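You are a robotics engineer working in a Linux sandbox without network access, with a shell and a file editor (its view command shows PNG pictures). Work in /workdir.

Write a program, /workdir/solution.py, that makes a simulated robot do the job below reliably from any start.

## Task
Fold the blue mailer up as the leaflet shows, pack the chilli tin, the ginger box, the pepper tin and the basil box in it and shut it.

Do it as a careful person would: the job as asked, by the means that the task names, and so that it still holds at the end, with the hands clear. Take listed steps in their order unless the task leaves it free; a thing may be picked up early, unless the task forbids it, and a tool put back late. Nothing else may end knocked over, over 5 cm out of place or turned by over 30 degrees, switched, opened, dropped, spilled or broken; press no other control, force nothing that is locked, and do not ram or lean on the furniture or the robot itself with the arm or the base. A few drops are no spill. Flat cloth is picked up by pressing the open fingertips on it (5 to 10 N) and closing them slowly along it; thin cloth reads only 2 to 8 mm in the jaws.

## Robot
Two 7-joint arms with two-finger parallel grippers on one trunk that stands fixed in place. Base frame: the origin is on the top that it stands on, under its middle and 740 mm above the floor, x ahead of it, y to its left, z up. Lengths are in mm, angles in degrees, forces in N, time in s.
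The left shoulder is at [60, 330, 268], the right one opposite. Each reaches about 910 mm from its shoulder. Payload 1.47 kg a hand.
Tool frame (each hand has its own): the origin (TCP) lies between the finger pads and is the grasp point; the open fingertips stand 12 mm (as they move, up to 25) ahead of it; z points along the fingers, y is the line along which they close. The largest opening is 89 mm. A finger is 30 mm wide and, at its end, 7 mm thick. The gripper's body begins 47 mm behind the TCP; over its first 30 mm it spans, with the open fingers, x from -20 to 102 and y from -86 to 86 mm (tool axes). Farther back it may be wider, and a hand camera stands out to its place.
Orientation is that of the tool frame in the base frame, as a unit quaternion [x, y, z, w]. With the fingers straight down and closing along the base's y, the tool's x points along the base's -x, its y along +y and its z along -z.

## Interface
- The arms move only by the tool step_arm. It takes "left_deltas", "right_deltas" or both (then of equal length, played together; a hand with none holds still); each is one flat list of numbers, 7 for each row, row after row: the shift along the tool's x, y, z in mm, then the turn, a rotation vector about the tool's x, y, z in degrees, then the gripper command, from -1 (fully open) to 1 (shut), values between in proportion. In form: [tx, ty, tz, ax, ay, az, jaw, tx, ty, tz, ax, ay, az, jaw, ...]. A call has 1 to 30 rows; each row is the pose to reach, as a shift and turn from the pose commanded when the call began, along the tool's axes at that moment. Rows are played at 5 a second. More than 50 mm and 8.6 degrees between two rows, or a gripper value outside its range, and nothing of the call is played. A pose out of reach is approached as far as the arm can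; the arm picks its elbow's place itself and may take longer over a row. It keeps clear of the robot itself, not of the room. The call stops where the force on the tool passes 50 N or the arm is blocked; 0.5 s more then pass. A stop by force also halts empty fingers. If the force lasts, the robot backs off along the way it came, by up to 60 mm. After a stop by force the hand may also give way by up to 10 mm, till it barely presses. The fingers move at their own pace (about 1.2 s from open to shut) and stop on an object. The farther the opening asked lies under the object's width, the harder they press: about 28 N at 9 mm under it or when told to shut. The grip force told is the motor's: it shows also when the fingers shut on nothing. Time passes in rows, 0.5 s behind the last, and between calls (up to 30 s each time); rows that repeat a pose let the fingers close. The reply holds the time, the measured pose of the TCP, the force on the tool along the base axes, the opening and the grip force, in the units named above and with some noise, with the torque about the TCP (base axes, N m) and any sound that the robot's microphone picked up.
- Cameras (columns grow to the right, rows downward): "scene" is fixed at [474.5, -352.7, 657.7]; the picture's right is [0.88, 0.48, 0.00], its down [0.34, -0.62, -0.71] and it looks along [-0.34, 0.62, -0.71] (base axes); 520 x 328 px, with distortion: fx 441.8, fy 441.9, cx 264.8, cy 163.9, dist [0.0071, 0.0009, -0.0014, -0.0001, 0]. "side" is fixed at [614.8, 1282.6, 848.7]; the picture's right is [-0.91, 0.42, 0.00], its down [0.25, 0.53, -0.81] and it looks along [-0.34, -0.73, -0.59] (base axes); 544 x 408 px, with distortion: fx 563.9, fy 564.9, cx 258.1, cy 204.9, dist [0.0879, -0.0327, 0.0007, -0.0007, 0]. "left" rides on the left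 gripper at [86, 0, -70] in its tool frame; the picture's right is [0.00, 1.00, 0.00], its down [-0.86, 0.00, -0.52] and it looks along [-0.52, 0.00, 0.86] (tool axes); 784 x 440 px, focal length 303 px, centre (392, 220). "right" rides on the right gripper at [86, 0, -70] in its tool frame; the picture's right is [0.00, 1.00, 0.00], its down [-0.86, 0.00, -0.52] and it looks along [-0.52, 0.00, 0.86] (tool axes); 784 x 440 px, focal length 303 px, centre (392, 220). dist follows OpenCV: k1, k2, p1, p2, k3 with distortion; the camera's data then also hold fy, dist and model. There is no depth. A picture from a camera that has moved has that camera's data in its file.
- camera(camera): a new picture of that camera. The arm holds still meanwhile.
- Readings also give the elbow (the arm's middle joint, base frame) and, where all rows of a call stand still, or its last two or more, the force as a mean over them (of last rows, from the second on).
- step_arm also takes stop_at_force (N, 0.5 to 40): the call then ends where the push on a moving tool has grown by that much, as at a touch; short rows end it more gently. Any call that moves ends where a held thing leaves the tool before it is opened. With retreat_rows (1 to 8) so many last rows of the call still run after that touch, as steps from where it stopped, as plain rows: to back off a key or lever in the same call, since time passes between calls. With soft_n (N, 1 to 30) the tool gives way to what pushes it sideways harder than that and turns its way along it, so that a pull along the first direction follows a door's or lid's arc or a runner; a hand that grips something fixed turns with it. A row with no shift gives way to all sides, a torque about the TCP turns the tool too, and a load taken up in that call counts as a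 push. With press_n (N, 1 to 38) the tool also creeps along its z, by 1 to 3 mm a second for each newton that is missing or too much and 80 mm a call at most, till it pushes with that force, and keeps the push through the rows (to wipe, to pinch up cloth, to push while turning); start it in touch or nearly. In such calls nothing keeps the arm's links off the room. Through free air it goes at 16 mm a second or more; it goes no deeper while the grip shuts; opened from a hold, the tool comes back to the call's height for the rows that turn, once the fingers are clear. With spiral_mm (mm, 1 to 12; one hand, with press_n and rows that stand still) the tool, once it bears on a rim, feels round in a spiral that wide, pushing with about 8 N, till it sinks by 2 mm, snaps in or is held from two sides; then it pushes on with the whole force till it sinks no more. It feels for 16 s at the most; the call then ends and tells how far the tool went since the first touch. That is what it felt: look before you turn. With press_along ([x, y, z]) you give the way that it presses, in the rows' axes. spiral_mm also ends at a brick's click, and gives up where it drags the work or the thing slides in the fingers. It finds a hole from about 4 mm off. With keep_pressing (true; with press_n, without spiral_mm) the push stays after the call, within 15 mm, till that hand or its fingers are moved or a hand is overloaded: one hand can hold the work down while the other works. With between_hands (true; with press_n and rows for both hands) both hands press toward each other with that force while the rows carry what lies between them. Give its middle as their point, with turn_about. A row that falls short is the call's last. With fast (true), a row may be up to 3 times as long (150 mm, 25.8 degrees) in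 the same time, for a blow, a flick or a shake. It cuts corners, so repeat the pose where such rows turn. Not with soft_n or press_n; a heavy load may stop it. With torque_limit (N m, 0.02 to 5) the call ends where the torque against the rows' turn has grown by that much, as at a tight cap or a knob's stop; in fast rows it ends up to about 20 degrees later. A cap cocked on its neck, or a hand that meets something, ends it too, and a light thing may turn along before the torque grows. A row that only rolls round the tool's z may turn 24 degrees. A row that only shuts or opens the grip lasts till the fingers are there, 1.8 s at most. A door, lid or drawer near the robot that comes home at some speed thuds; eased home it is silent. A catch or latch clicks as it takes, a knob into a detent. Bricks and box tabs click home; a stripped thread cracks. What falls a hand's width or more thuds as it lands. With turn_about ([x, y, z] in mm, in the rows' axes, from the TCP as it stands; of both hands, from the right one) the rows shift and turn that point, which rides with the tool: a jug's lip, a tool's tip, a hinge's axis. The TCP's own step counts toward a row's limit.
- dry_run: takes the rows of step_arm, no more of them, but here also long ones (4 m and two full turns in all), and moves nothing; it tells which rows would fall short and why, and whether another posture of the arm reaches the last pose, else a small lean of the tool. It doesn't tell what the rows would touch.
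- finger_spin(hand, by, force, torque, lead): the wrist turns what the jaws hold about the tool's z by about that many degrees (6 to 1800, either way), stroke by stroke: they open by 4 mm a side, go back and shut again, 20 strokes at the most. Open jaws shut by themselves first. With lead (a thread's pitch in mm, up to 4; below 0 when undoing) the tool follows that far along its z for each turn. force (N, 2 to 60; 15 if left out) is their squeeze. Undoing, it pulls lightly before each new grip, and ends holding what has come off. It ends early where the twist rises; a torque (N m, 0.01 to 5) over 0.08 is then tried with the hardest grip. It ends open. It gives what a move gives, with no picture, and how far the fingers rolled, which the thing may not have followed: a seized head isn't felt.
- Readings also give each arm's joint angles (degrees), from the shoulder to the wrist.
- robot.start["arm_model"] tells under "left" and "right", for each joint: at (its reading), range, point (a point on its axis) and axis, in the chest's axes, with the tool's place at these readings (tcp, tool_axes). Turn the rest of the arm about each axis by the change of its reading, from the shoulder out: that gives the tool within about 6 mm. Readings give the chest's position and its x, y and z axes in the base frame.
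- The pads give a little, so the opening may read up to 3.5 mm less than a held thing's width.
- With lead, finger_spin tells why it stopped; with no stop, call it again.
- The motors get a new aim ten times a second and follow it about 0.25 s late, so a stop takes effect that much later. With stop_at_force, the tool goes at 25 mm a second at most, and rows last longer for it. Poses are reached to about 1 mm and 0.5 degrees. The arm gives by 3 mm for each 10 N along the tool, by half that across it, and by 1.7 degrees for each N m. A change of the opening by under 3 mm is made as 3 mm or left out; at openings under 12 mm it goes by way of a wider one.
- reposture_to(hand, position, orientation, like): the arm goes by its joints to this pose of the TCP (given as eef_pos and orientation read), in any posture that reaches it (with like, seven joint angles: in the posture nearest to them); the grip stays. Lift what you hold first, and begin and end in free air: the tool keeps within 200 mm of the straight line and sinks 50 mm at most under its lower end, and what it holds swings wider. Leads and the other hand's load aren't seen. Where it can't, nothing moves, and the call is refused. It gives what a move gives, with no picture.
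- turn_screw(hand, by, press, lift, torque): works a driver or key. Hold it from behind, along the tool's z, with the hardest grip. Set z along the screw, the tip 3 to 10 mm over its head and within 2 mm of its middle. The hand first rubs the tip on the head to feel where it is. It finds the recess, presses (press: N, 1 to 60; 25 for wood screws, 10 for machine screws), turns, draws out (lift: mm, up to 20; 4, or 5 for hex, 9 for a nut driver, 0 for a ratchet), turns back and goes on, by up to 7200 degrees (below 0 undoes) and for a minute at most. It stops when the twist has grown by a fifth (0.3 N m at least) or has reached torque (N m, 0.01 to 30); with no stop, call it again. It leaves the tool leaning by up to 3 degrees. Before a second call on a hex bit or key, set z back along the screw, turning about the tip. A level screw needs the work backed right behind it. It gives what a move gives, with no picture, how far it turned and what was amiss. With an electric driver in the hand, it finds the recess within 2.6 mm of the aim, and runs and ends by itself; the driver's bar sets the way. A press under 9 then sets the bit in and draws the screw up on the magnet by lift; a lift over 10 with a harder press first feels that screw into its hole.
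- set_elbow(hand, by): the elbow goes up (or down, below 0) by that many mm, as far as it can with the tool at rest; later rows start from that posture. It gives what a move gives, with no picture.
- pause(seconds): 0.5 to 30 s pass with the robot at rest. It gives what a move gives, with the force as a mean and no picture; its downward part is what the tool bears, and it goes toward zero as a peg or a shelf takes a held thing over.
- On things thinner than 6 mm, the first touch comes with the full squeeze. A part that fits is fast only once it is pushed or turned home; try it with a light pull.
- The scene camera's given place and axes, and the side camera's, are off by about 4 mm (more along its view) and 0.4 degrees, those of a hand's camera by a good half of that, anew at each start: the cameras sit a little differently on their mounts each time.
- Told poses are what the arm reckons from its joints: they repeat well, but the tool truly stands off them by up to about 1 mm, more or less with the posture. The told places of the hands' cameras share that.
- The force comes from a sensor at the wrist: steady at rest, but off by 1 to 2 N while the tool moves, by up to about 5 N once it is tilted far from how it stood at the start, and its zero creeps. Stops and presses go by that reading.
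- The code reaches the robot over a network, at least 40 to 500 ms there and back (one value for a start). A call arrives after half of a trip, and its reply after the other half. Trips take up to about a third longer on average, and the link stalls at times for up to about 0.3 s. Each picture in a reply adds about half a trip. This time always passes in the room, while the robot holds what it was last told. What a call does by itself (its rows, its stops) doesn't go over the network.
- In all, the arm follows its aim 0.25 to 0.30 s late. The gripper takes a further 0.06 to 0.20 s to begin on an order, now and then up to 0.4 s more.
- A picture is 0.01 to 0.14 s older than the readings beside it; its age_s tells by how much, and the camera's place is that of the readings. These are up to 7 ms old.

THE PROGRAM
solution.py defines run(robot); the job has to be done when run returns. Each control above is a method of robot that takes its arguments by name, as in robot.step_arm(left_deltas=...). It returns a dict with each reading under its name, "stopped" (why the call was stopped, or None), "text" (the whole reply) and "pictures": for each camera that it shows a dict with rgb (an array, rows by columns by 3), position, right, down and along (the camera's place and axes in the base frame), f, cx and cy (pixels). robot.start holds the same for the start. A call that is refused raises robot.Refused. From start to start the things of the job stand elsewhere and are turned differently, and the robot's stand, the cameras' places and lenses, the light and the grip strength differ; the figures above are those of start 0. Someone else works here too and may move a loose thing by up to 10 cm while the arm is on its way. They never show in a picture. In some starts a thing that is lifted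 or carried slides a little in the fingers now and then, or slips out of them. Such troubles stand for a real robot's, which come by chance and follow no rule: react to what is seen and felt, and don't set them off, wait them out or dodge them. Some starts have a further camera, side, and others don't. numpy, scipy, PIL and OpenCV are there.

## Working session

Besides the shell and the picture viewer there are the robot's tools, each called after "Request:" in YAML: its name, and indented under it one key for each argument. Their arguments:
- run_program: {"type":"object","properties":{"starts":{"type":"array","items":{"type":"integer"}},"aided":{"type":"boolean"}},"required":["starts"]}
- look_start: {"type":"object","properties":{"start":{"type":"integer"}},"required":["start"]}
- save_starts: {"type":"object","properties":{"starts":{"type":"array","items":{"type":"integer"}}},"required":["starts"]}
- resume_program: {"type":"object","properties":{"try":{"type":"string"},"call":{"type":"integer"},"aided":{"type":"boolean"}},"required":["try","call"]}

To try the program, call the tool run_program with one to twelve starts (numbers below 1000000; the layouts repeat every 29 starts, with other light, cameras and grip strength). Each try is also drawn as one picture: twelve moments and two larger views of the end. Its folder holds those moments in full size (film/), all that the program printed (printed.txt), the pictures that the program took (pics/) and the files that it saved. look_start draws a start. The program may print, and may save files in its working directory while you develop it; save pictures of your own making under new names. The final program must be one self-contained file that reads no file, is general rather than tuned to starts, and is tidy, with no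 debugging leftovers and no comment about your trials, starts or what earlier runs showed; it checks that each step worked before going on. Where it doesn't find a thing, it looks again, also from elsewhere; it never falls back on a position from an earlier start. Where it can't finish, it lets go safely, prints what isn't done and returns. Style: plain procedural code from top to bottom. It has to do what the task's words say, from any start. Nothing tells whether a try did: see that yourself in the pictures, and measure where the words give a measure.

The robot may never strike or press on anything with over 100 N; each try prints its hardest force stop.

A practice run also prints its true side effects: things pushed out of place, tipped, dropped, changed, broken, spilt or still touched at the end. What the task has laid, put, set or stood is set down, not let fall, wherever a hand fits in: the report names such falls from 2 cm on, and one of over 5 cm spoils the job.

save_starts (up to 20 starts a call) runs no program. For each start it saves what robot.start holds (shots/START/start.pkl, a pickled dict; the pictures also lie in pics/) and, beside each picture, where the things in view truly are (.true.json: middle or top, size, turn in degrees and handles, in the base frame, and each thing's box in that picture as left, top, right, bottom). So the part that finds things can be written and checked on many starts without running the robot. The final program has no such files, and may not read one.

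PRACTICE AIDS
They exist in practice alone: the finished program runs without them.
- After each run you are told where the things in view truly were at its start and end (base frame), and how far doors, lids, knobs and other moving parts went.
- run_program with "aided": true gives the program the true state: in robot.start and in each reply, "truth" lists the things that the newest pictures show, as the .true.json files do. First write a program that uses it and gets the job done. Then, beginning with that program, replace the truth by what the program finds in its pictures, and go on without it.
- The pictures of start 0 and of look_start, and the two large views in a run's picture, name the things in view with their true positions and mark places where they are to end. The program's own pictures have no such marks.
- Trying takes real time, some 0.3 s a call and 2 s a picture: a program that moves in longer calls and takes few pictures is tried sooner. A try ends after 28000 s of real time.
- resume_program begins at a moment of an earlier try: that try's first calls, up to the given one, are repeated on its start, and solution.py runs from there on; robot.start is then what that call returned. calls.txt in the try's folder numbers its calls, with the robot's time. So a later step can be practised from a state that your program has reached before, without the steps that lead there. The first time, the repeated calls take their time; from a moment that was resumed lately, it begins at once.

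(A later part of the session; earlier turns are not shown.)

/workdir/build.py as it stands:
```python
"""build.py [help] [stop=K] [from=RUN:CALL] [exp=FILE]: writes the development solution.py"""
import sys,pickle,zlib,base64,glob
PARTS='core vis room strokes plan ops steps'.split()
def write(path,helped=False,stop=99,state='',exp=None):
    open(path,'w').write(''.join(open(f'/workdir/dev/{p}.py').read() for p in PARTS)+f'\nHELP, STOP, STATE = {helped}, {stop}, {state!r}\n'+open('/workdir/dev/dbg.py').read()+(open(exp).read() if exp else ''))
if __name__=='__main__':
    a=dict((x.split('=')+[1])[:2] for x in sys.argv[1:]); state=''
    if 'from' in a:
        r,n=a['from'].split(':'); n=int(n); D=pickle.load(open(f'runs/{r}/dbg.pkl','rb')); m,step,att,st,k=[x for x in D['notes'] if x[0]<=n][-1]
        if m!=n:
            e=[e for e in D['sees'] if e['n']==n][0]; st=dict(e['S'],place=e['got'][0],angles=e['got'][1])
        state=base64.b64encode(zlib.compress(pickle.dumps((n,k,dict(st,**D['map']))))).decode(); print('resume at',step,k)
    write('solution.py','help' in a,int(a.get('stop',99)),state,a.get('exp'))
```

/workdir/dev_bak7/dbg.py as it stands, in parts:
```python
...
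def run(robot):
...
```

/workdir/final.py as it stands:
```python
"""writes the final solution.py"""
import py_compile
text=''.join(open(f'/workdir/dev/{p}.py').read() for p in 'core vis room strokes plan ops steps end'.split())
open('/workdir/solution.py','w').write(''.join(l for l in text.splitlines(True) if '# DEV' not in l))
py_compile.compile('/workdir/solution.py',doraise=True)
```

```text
truly, parts that move: blue mailer right front ear turns from 90 (shut) to 0 (open) degrees: -0 at the start, -0 to -0 on the way, -0 at the end; blue mailer front wall turns from 90 (shut) to 0 (open) degrees: 0 at the start, 0 to 0 on the way, 0 at the end; blue mailer right outer wall turns from 90 (shut) to 0 (open) degrees: 0 at the start, 0 to 0 on the way, 0 at the end; blue mailer right wall top turns from 90 (shut) to 0 (open) degrees: 0 at the start, 0 to 0 on the way, 0 at the end; blue mailer left front ear turns from 90 (shut) to 0 (open) degrees: -0 at the start, -0 to -0 on the way, -0 at the end; blue mailer right inner wall turns from 90 (shut) to 0 (open) degrees: 0 at the start, 0 to 0 on the way, 0 at the end
Traceback (most recent call last):
KeyError: 'run'

start 15: the program crashed; ended at 0 s after 0 calls; force stops 0; side effects: none; picture: runs/070_start15/film.png
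truly, at the start (base frame, mm): blue mailer middle [226.0, -252.0, 2.0], turned 83.0 degrees; chilli tin middle [42.0, 168.0, 15.0], turned -91.0 degrees; blue mailer inside top [222.0, -252.0, 3.0], turned 83.0 degrees; ginger box middle [122.0, 167.0, 15.0], turned -91.0 degrees; pepper tin middle [202.0, 165.0, 15.0], turned -91.0 degrees; basil box middle [282.0, 164.0, 15.0], turned -91.0 degrees; blue mailer front wall middle [318.0, -264.0, 2.0], turned to 0.0 degrees (shut 90.0, open 0.0); blue mailer right front ear middle [333.0, -137.0, 2.0], turned to -0.0 degrees (shut 90.0, open 0.0); blue mailer left front ear middle [301.0, -390.0, 2.0], turned to -0.0 degrees (shut 90.0, open 0.0); blue mailer right outer wall middle [243.0, -118.0, 2.0], turned to 0.0 degrees (shut 90.0, open 0.0); blue mailer right wall top middle [247.0, -84.0, 2.0], turned to 0.0 degrees (shut 90.0, open 0.0); blue mailer right inner wall middle [252.0, -50.0, 2.0], turned to 0.0 degrees (shut 90.0, open 0.0); blue mailer left outer wall middle [209.0, -386.0, 2.0], turned to 0.0 degrees (shut 90.0, open 0.0); white parts tray middle [162.0, 166.0, 6.0], turned -91.0 degrees; blue mailer left wall top middle [204.0, -421.0, 2.0], turned to 0.0 degrees (shut 90.0, open 0.0); blue mailer back wall middle [133.0, -240.0, 2.0], turned to -0.0 degrees (shut 90.0, open 0.0)
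truly, at the end (base frame, mm): blue mailer middle [226.0, -252.0, 2.0], turned 83.0 degrees; chilli tin middle [42.0, 168.0, 15.0], turned -91.0 degrees; blue mailer inside top [222.0, -252.0, 3.0], turned 83.0 degrees; ginger box middle [122.0, 167.0, 15.0], turned -91.0 degrees; pepper tin middle [202.0, 165.0, 15.0], turned -91.0 degrees; basil box middle [282.0, 164.0, 15.0], turned -91.0 degrees; blue mailer front wall middle [318.0, -264.0, 2.0], turned to 0.0 degrees (shut 90.0, open 0.0); blue mailer right front ear middle [333.0, -137.0, 2.0], turned to -0.0 degrees (shut 90.0, open 0.0); blue mailer left front ear middle [301.0, -390.0, 2.0], turned to -0.0 degrees (shut 90.0, open 0.0); blue mailer right outer wall middle [243.0, -118.0, 2.0], turned to 0.0 degrees (shut 90.0, open 0.0); blue mailer right wall top middle [247.0, -84.0, 2.0], turned to 0.0 degrees (shut 90.0, open 0.0); blue mailer right inner wall middle [252.0, -50.0, 2.0], turned to 0.0 degrees (shut 90.0, open 0.0); blue mailer left outer wall middle [209.0, -386.0, 2.0], turned to 0.0 degrees (shut 90.0, open 0.0); white parts tray middle [162.0, 166.0, 6.0], turned -91.0 degrees; blue mailer left wall top middle [204.0, -421.0, 2.0], turned to 0.0 degrees (shut 90.0, open 0.0); blue mailer back wall middle [133.0, -240.0, 2.0], turned to -0.0 degrees (shut 90.0, open 0.0)
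truly, parts that move: blue mailer front wall turns from 90 (shut) to 0 (open) degrees: 0 at the start, 0 to 0 on the way, 0 at the end; blue mailer right front ear turns from 90 (shut) to 0 (open) degrees: -0 at the start, -0 to -0 on the way, -0 at the end; blue mailer left front ear turns from 90 (shut) to 0 (open) degrees: -0 at the start, -0 to -0 on the way, -0 at the end; blue mailer right outer wall turns from 90 (shut) to 0 (open) degrees: 0 at the start, 0 to 0 on the way, 0 at the end; blue mailer right wall top turns from 90 (shut) to 0 (open) degrees: 0 at the start, 0 to 0 on the way, 0 at the end; blue mailer right inner wall turns from 90 (shut) to 0 (open) degrees: 0 at the start, 0 to 0 on the way, 0 at the end; blue mailer left outer wall turns from 90 (shut) to 0 (open) degrees: 0 at the start, 0 to 0 on the way, 0 at the end; blue mailer left wall top turns from 90 (shut) to 0 (open) degrees: 0 at the start, 0 to 0 on the way, 0 at the end
Traceback (most recent call last):
KeyError: 'run'

start 17: the program crashed; ended at 0 s after 0 calls; force stops 0; side effects: none; picture: runs/070_start17/film.png
truly, at the start (base frame, mm): blue mailer middle [219.0, 118.0, 2.0], turned 55.0 degrees; chilli tin middle [3.0, 503.0, 15.0], turned -73.0 degrees; blue mailer inside top [216.0, 120.0, 3.0], turned 55.0 degrees; ginger box middle [79.0, 526.0, 15.0], turned -73.0 degrees; pepper tin middle [156.0, 548.0, 15.0], turned -73.0 degrees; basil box middle [233.0, 571.0, 15.0], turned -73.0 degrees; blue mailer right front ear middle [367.0, 170.0, 2.0], turned to -0.0 degrees (shut 90.0, open 0.0); blue mailer front wall middle [295.0, 65.0, 2.0], turned to 0.0 degrees (shut 90.0, open 0.0); green napkin middle [153.0, 786.0, 18.0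], its own corners [[183.0, 770.0, 1.0], [193.0, 891.0, 10.0], [57.0, 781.0, 51.0], [83.0, 709.0, 1.0]], 30% lying open; blue mailer right outer wall middle [296.0, 229.0, 2.0], turned to 0.0 degrees (shut 90.0, open 0.0); blue mailer right wall top middle [316.0, 257.0, 2.0], turned to 0.0 degrees (shut 90.0, open 0.0); blue mailer left front ear middle [221.0, -39.0, 2.0], turned to -0.0 degrees (shut 90.0, open 0.0); blue mailer right inner wall middle [336.0, 286.0, 2.0], turned to 0.0 degrees (shut 90.0, open 0.0); blue checked towel middle [-126.0, 793.0, 16.0], its own corners [[8.0, 782.0, 1.0], [-37.0, 856.0, 5.0], [-266.0, 781.0, 3.0], [-164.0, 656.0, 1.0]], 30% lying open; white parts tray middle [118.0, 537.0, 6.0], turned -73.0 degrees; blue mailer left outer wall middle [142.0, 7.0, 2.0], turned to 0.0 degrees (shut 90.0, open 0.0)
truly, at the end (base frame, mm): blue mailer middle [219.0, 118.0, 2.0], turned 55.0 degrees; chilli tin middle [3.0, 503.0, 15.0], turned -73.0 degrees; blue mailer inside top [216.0, 120.0, 3.0], turned 55.0 degrees; ginger box middle [79.0, 526.0, 15.0], turned -73.0 degrees; pepper tin middle [156.0, 548.0, 15.0], turned -73.0 degrees; basil box middle [233.0, 571.0, 15.0], turned -73.0 degrees; blue mailer right front ear middle [367.0, 170.0, 2.0], turned to -0.0 degrees (shut 90.0, open 0.0); blue mailer front wall middle [295.0, 65.0, 2.0], turned to 0.0 degrees (shut 90.0, open 0.0); green napkin middle [153.0, 786.0, 18.0], its own corners [[183.0, 770.0, 1.0], [193.0, 891.0, 10.0], [57.0, 781.0, 51.0], [83.0, 709.0, 1.0]], 30% lying open; blue mailer right outer wall middle [296.0, 229.0, 2.0], turned to 0.0 degrees (shut 90.0, open 0.0); blue mailer right wall top middle [316.0, 257.0, 2.0], turned to 0.0 degrees (shut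 90.0, open 0.0); blue mailer left front ear middle [221.0, -39.0, 2.0], turned to -0.0 degrees (shut 90.0, open 0.0); blue mailer right inner wall middle [336.0, 286.0, 2.0], turned to 0.0 degrees (shut 90.0, open 0.0); blue checked towel middle [-126.0, 793.0, 16.0], its own corners [[8.0, 782.0, 1.0], [-37.0, 856.0, 5.0], [-266.0, 781.0, 3.0], [-164.0, 656.0, 1.0]], 30% lying open; white parts tray middle [118.0, 537.0, 6.0], turned -73.0 degrees; blue mailer left outer wall middle [142.0, 7.0, 2.0], turned to 0.0 degrees (shut 90.0, open 0.0)
truly, parts that move: blue mailer right front ear turns from 90 (shut) to 0 (open) degrees: -0 at the start, -0 to -0 on the way, -0 at the end; blue mailer front wall turns from 90 (shut) to 0 (open) degrees: 0 at the start, 0 to 0 on the way, 0 at the end; blue mailer right outer wall turns from 90 (shut) to 0 (open) degrees: 0 at the start, 0 to 0 on the way, 0 at the end; blue mailer right wall top turns from 90 (shut) to 0 (open) degrees: 0 at the start, 0 to 0 on the way, 0 at the end; blue mailer left front ear turns from 90 (shut) to 0 (open) degrees: -0 at the start, -0 to -0 on the way, -0 at the end; blue mailer right inner wall turns from 90 (shut) to 0 (open) degrees: 0 at the start, 0 to 0 on the way, 0 at the end; blue mailer left outer wall turns from 90 (shut) to 0 (open) degrees: 0 at the start, 0 to 0 on the way, 0 at the end
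Traceback (most recent call last):
KeyError: 'run'

start 28: the program crashed; ended at 0 s after 0 calls; force stops 0; side effects: none; picture: runs/070_start28/film.png
truly, at the start (base frame, mm): blue mailer middle [149.0, -129.0, 2.0], turned -75.0 degrees; chilli tin middle [161.0, -551.0, 15.0], turned -69.0 degrees; blue mailer inside top [152.0, -128.0, 3.0], turned -75.0 degrees; ginger box middle [235.0, -522.0, 15.0], turned -69.0 degrees; pepper tin middle [310.0, -493.0, 15.0], turned -69.0 degrees; basil box middle [384.0, -463.0, 15.0], turned -69.0 degrees; mailer leaflet middle [543.0, -30.0, 133.0], turned -69.0 degrees; blue mailer tuck flap middle [412.0, -60.0, 2.0], turned to -0.0 degrees (shut 90.0, open 0.0); blue mailer lid middle [327.0, -83.0, 2.0], turned to -0.0 degrees (shut 90.0, open 0.0); blue mailer right lid wing middle [357.0, -194.0, 2.0], turned to 0.0 degrees (shut 90.0, open 0.0); blue mailer left lid wing middle [299.0, 29.0, 2.0], turned to 0.0 degrees (shut 90.0, open 0.0); green napkin middle [148.0, -786.0, 18.0], its own corners [[117.0, -770.0, 1.0], [107.0, -891.0, 10.0], [243.0, -781.0, 51.0], [218.0, -709.0, 1.0]], 30% lying open; blue mailer back wall middle [239.0, -106.0, 2.0], turned to -0.0 degrees (shut 90.0, open 0.0); blue mailer right back ear middle [270.0, -229.0, 2.0], turned to 0.0 degrees (shut 90.0, open 0.0); blue mailer left back ear middle [205.0, 17.0, 2.0], turned to 0.0 degrees (shut 90.0, open 0.0); blue mailer right outer wall middle [183.0, -260.0, 2.0], turned to 0.0 degrees (shut 90.0, open 0.0)
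truly, at the end (base frame, mm): blue mailer middle [149.0, -129.0, 2.0], turned -75.0 degrees; chilli tin middle [161.0, -551.0, 15.0], turned -69.0 degrees; blue mailer inside top [152.0, -128.0, 3.0], turned -75.0 degrees; ginger box middle [235.0, -522.0, 15.0], turned -69.0 degrees; pepper tin middle [310.0, -493.0, 15.0], turned -69.0 degrees; basil box middle [384.0, -463.0, 15.0], turned -69.0 degrees; mailer leaflet middle [543.0, -30.0, 133.0], turned -69.0 degrees; blue mailer tuck flap middle [412.0, -60.0, 2.0], turned to -0.0 degrees (shut 90.0, open 0.0); blue mailer lid middle [327.0, -83.0, 2.0], turned to -0.0 degrees (shut 90.0, open 0.0); blue mailer right lid wing middle [357.0, -194.0, 2.0], turned to 0.0 degrees (shut 90.0, open 0.0); blue mailer left lid wing middle [299.0, 29.0, 2.0], turned to 0.0 degrees (shut 90.0, open 0.0); green napkin middle [148.0, -786.0, 18.0], its own corners [[117.0, -770.0, 1.0], [107.0, -891.0, 10.0], [243.0, -781.0, 51.0], [218.0, -709.0, 1.0]], 30% lying open; blue mailer back wall middle [239.0, -106.0, 2.0], turned to -0.0 degrees (shut 90.0, open 0.0); blue mailer right back ear middle [270.0, -229.0, 2.0], turned to 0.0 degrees (shut 90.0, open 0.0); blue mailer left back ear middle [205.0, 17.0, 2.0], turned to 0.0 degrees (shut 90.0, open 0.0); blue mailer right outer wall middle [183.0, -260.0, 2.0], turned to 0.0 degrees (shut 90.0, open 0.0)
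truly, parts that move: blue mailer tuck flap turns from 90 (shut) to 0 (open) degrees: -0 at the start, -0 to -0 on the way, -0 at the end; blue mailer lid turns from 90 (shut) to 0 (open) degrees: -0 at the start, -0 to -0 on the way, -0 at the end; blue mailer right lid wing turns from 90 (shut) to 0 (open) degrees: 0 at the start, 0 to 0 on the way, 0 at the end; blue mailer left lid wing turns from 90 (shut) to 0 (open) degrees: 0 at the start, 0 to 0 on the way, 0 at the end; blue mailer back wall turns from 90 (shut) to 0 (open) degrees: -0 at the start, -0 to -0 on the way, -0 at the end; blue mailer right back ear turns from 90 (shut) to 0 (open) degrees: 0 at the start, 0 to 0 on the way, 0 at the end; blue mailer left back ear turns from 90 (shut) to 0 (open) degrees: 0 at the start, 0 to 0 on the way, 0 at the end; blue mailer right outer wall turns from 90 (shut) to 0 (open) degrees: 0 at the start, 0 to 0 on the way, 0 at the end
Traceback (most recent call last):
KeyError: 'run'

start 11: the program crashed; ended at 0 s after 0 calls; force stops 0; side effects: none; picture: runs/070_start11/film.png
truly, at the start (base frame, mm): blue mailer middle [111.0, -209.0, 2.0], turned -46.0 degrees; chilli tin middle [291.0, -513.0, 15.0], turned -57.0 degrees; blue mailer inside top [114.0, -206.0, 3.0], turned -46.0 degrees; ginger box middle [358.0, -469.0, 15.0], turned -57.0 degrees; pepper tin middle [425.0, -425.0, 15.0], turned -57.0 degrees; basil box middle [492.0, -382.0, 15.0], turned -57.0 degrees; white parts tray middle [391.0, -447.0, 6.0], turned -57.0 degrees; blue mailer right inner wall middle [253.0, -356.0, 2.0], turned to 0.0 degrees (shut 90.0, open 0.0); blue mailer right wall top middle [229.0, -331.0, 2.0], turned to 0.0 degrees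 (shut 90.0, open 0.0); mailer leaflet middle [442.0, 63.0, 133.0], turned -52.0 degrees; blue mailer right outer wall middle [205.0, -306.0, 2.0], turned to 0.0 degrees (shut 90.0, open 0.0); blue mailer right front ear middle [134.0, -364.0, 2.0], turned to -0.0 degrees (shut 90.0, open 0.0); blue mailer right back ear middle [265.0, -237.0, 2.0], turned to 0.0 degrees (shut 90.0, open 0.0); blue mailer tuck flap middle [307.0, -20.0, 2.0], turned to -0.0 degrees (shut 90.0, open 0.0); blue mailer right lid wing middle [324.0, -163.0, 2.0], turned to 0.0 degrees (shut 90.0, open 0.0); blue mailer lid middle [244.0, -81.0, 2.0], turned to -0.0 degrees (shut 90.0, open 0.0)
truly, at the end (base frame, mm): blue mailer middle [111.0, -209.0, 2.0], turned -46.0 degrees; chilli tin middle [291.0, -513.0, 15.0], turned -57.0 degrees; blue mailer inside top [114.0, -206.0, 3.0], turned -46.0 degrees; ginger box middle [358.0, -469.0, 15.0], turned -57.0 degrees; pepper tin middle [425.0, -425.0, 15.0], turned -57.0 degrees; basil box middle [492.0, -382.0, 15.0], turned -57.0 degrees; white parts tray middle [391.0, -447.0, 6.0], turned -57.0 degrees; blue mailer right inner wall middle [253.0, -356.0, 2.0], turned to 0.0 degrees (shut 90.0, open 0.0); blue mailer right wall top middle [229.0, -331.0, 2.0], turned to 0.0 degrees (shut 90.0, open 0.0); mailer leaflet middle [442.0, 63.0, 133.0], turned -52.0 degrees; blue mailer right outer wall middle [205.0, -306.0, 2.0], turned to 0.0 degrees (shut 90.0, open 0.0); blue mailer right front ear middle [134.0, -364.0, 2.0], turned to -0.0 degrees (shut 90.0, open 0.0); blue mailer right back ear middle [265.0, -237.0, 2.0], turned to 0.0 degrees (shut 90.0, open 0.0); blue mailer tuck flap middle [307.0, -20.0, 2.0], turned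 to -0.0 degrees (shut 90.0, open 0.0); blue mailer right lid wing middle [324.0, -163.0, 2.0], turned to 0.0 degrees (shut 90.0, open 0.0); blue mailer lid middle [244.0, -81.0, 2.0], turned to -0.0 degrees (shut 90.0, open 0.0)
truly, parts that move: blue mailer right inner wall turns from 90 (shut) to 0 (open) degrees: 0 at the start, 0 to 0 on the way, 0 at the end; blue mailer right wall top turns from 90 (shut) to 0 (open) degrees: 0 at the start, 0 to 0 on the way, 0 at the end; blue mailer right outer wall turns from 90 (shut) to 0 (open) degrees: 0 at the start, 0 to 0 on the way, 0 at the end; blue mailer right front ear turns from 90 (shut) to 0 (open) degrees: -0 at the start, -0 to -0 on the way, -0 at the end; blue mailer right back ear turns from 90 (shut) to 0 (open) degrees: 0 at the start, 0 to 0 on the way, 0 at the end; blue mailer tuck flap turns from 90 (shut) to 0 (open) degrees: -0 at the start, -0 to -0 on the way, -0 at the end; blue mailer right lid wing turns from 90 (shut) to 0 (open) degrees: 0 at the start, 0 to 0 on the way, 0 at the end; blue mailer lid turns from 90 (shut) to 0 (open) degrees: -0 at the start, -0 to -0 on the way, -0 at the end
Traceback (most recent call last):
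KeyError: 'run'
```

```bash
cd /workdir && grep -n "def run" solution.py dev/*.py dev_bak7/*.py | head; ls -la solution.py dev/dbg.py dev_bak7/dbg.py; wc -l solution.py; cut -c1-220 dev/dbg.py; ps aux | grep python | head
```

```text
dev/dbg_old.py:46:def run(robot):
dev/e1.py:1:def run(robot):
dev/e2.py:2:def run(robot):
dev/e3.py:1:def run(robot):
dev/e4.py:1:def run(robot):
dev/end.py:3:def run(robot):
dev/lib0.py:116:def run(robot):
dev_bak7/dbg.py:71:def run(robot):
dev_bak7/dbg_old.py:46:def run(robot):
dev_bak7/e1.py:1:def run(robot):
-rw-r--r-- 1 agent agent   5153 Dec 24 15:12 dev/dbg.py
-rw-r--r-- 1 agent agent   6879 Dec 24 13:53 dev_bak7/dbg.py
-rw-r--r-- 1 agent agent 101500 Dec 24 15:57 solution.py
2004 solution.py


# ---------------------------------------------------------------- dev only
import contextlib, traceback, pickle, time, base64, zlib, copy, sys
np.set_printoptions(precision=1, suppress=True, linewidth=220, legacy='1.25')
TN = {'front wall': 'front', 'back wall': 'back', 'lid': 'lid', 'tuck flap': 'flap'}
for _d in ('left', 'right'):
    TN.update({_d + ' front ear': _d + ' front ear', _d + ' back ear': _d + ' back ear', _d + ' lid wing': _d + ' wing',
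               _d + ' outer wall': _d + ' outer', _d + ' wall top': _d + ' top', _d + ' inner wall': _d + ' inner'})
DBG = {'T': {}, 'step': '', 'v': 1, 'n': 0, 'pics': [], 'sees': [], 'notes': [], 'help': HELP, 'spices': []}
def short(n): return ''.join(w[0] for w in n.split()) if ' ' in n else n
def small(): return copy.deepcopy({k: v for k, v in S.items() if k not in ('robot', 'reply', 'clear', 'table', 'wood', 'heights')})
class Spy:
    def __init__(self, robot): self.r = robot; self.start = robot.start; self.Refused = robot.Refused
    def __getattr__(self, name):
        def call(**kw):
            DBG['n'] += 1
            r = getattr(self.r, name)(**kw)
            if name == 'camera':
                t = r.get('truth') or []
                if isinstance(t, dict): t = t.get('things', [])
                for a in t: DBG['T'][a['name']] = a
                DBG['pics'].append((kw['camera'], {k: v for k, v in r['pictures'][kw['camera']].items() if k != 'rgb'}, {k: v for k, v in S['reply'].items() if k[:4] in ('left', 'righ')}, DBG['n']))
                return r
            DBG['T'] = {}
            snd = [l for l in r.get('text', '').splitlines() if any(w in l for w in ('sound', 'heard', 'click', 'thud'))]
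            loud = snd or (r['stopped'] and 'as was asked' not in r['stopped'] and 'held thing' not in r['stopped'])
            f = sys._getframe(1); who = []
            while f and f.f_code.co_name not in ('do', 'run'): who.insert(0, f.f_code.co_name); f = f.f_back
            for h in HANDS:
                if h + '_deltas' in kw or kw.get('hand') == h:
                    R = Rotation.from_quat(r[h + '_orientation']).as_matrix(); pl = S.get('place', (0, 0, 0)); Y = turn(UP, pl[2])
                    line = ' '.join(map(str, (f"  #{DBG['n']} t={r['time_s']:.0f} {h[0]} {'>'.join(w for w in who[1:] if w not in ('move','follow','hurry'))} tip", to_mailer(pl, r[h + '_eef_pos'] + R[:, 2] * tip_length(r
                          'oF', np.array(r[OTHER[h] + '_contact_force']) @ Y, 'op', r[h + '_opening'], r[h + '_grip_force'] > 2 and 'g%.0f' % r[h + '_grip_force'] or '', (r['stopped'] or '').split(';')[0].replace('the fo
                    print(line, np.int32(r[h + '_joint angles']), file=DBG['f'])
                    if loud: print(line)
            return r
        return call
def audit(views, expected, place, angles, sure):
    T = DBG['T']; m = T.get('blue mailer'); A = {TN[n[12:]]: t['now'] for n, t in T.items() if 'now' in t}
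    DBG['sees'].append(dict(pics=list(range(len(DBG['pics']) - len(views), len(DBG['pics']))), S=small(), expected=expected, truth=T, n=DBG['n'], step=DBG['step'], got=(place, dict(angles), sure)))
    err = np.r_[place[:2] - m['centre'][:2], wrap(place[2] - m['yaw'])] if m else np.zeros(3)
    bad = abs(err).max() > 4.5 or any(abs(angles[n] - A.get(n, angles[n])) > 7 for n in expected if 'top' not in n and 'inner' not in n)
    print(f"## {DBG['n']} see{len(DBG['sees'])-1} t={S['reply']['time_s']:.0f}", place, err if m else '', *DBG.get('q', ()), '' if sure else 'UNSURE', 'BAD' if bad else '', m and m['tilt'] > 1 and f"tilt {m['tilt']}" or 
          ' '.join(f'{short(n)}={angles[n]:.0f}' + (f'/{A[n]:.0f}' if n in A else '') for n in PANELS if n in expected or abs(A.get(n, angles[n]) - angles[n]) >= (15 if 'top' in n or 'inner' in n else 5)))
    if DBG['help'] and m and (bad or not sure):
        return place - err, dict(dict(S['angles'], **expected), **A), True
    return place, angles, sure
def audit_spice(name, place, clarity):
    t = DBG['T'].get(name); DBG['spices'].append((len(DBG['pics']) - 1, name, place, t))
    print(f"## {DBG['n']} pic{len(DBG['pics'])-1}", name, place, round(clarity, 2), t and (np.r_[place[:2] - t['centre'][:2], wrap(2 * (place[2] - t['yaw'])) / 2], t['centre'][2], t['tilt']) or '', 'in box', to_mailer(S[
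def note(step, attempt, details):
    DBG['step'] = step; DBG['notes'].append((DBG['n'], step, attempt, small(), DBG['k']))
    print(f"== {DBG['n']} t={S['reply']['time_s']:.0f} cpu={time.process_time():.0f}", step, attempt or '', *[d for d in details if not isinstance(d, tuple)])
def keep_survey(views):
    DBG['map'] = {k: np.int16(S[k]) for k in ('heights', 'table')}; DBG['wood'] = S['wood']
    audit(views[-10:], {}, S['place'], S['angles'], True); print('  ', {n[:3]: p[:2].astype(int).tolist() for n, p in S['spices'].items()})
def restore(state):
    S['ample'] = AMPLE; S.update(state); set_heights(S['heights'])
agent    15686  0.0  0.0   4320  2680 ?        S    16:00   0:00 grep python
```

```bash
cd /workdir && export OMP_NUM_THREADS=1 OPENBLAS_NUM_THREADS=1; diff <(head -59 dev_bak7/dbg.py) dev/dbg.py | cut -c1-200; sed -n '60,$p' dev_bak7/dbg.py | tee -a dev/dbg.py | cut -c1-200
cat > lint.py <<'E'
"""checks solution.py for a run() and for global names that are never defined or never used"""
import runpy,builtins,dis,types,re
def lint(path='/workdir/solution.py'):
    g=runpy.run_path(path); assert 'run' in g, 'no run'
    text=open(path).read()
    def walk(c):
        for i in dis.get_instructions(c):
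            if i.opname=='LOAD_GLOBAL' and i.argval not in g and not hasattr(builtins,i.argval): print('UNDEFINED',i.argval,c.co_name)
        for k in c.co_consts:
            if isinstance(k,types.CodeType): walk(k)
    walk(compile(text,path,'exec'))
    un=[n for n in g if not n.startswith('__') and len(re.findall(r'\b'+n+r'\b',text))<2 and n!='run']
    print('lint ok; unused:',un)
if __name__=='__main__': lint()
E
echo "    import lint; lint.lint()" >> build.py; echo "import lint; lint.lint()" >> final.py; python build.py
```

```text
59c59
<     S['ample'] = AMPLE; S.update(state); H = S['heights']
---
>     S['ample'] = AMPLE; S.update(state); set_heights(S['heights'])
    for p in S['spices'].values(): H = np.where(np.linalg.norm(CELLS[..., :2] - p[:2], axis=-1) < 85, H.clip(0, 30), H)
    if 'body' not in state: H = np.where(H > 100, np.maximum(H, cv2.dilate(np.float32(H.clip(0, 400)), np.ones((13, 13)))), H)
    set_heights(H)
    if None in S['stand']:
        S['body'] = S['stand'][None]
        S['stand'] = {OTHER[h]: np.vstack([S['stand'][OTHER[h]], [[x, y - np.sign(y) * 60, z, 75] for z in (280, 350, 420)]]) for h, (x, y, _) in S['shoulder'].items()}
plain_do = do
def do(step, *details):
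    DBG['k'] = DBG.get('k', -1) + 1
    if DBG['k'] >= STOP: raise Failed('stop here')
    if DBG['k'] >= DBG.get('skip', 0): plain_do(step, *details)
def run(robot):
    with open('log.txt', 'w') as f, open('moves.txt', 'w') as DBG['f'], contextlib.redirect_stdout(f):
        try:
            spy = Spy(robot)
            if STATE:
                DBG['n'], DBG['skip'], state = pickle.loads(zlib.decompress(base64.b64decode(STATE)))
                restore(state); S.update(robot=spy); S['reply'] = spy.pause(seconds=0.5); DBG['map'] = {k: S[k] for k in ('heights', 'table')}
            else: begin(spy)
            main()
        except Failed as e: print('FAILED', e)
        except Exception: traceback.print_exc(file=f)
        print('end', DBG['n'], S['reply']['time_s'], round(time.process_time()))
    pickle.dump({k: v for k, v in DBG.items() if k != 'f'}, open('dbg.pkl', 'wb'))

def peek(tag, cams=('scene', 'side', 'left', 'right')):
    pictures(cams); T = DBG['T']; m = T.get('blue mailer')
    print('PEEK', tag, DBG['n'], m and (m['centre'], m['yaw'], m['tilt']), ' '.join(f"{short(TN[n[12:]])}={t['now']:.1f}" for n, t in sorted(T.items()) if 'now' in t and abs(t['now']) > 3))
lint ok; unused: []
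```

```bash
cd /workdir && export OMP_NUM_THREADS=1 OPENBLAS_NUM_THREADS=1; sed -i '60,65d' dev/dbg.py && sed -n '57,63p' dev/dbg.py | cut -c1-150 && python build.py && mkdir -p dev_bak8 && cp dev/*.py dev_bak8/
```

```text
    audit(views[-10:], {}, S['place'], S['angles'], True); print('  ', {n[:3]: p[:2].astype(int).tolist() for n, p in S['spices'].items()})
def restore(state):
    S['ample'] = AMPLE; S.update(state); set_heights(S['heights'])
plain_do = do
def do(step, *details):
    DBG['k'] = DBG.get('k', -1) + 1
    if DBG['k'] >= STOP: raise Failed('stop here')
lint ok; unused: []
```

```bash
cd /workdir && export OMP_NUM_THREADS=1 OPENBLAS_NUM_THREADS=1; python build.py; ls runs | tail -3
```

```text
lint ok; unused: []
070_start25
070_start28
070_start7
```

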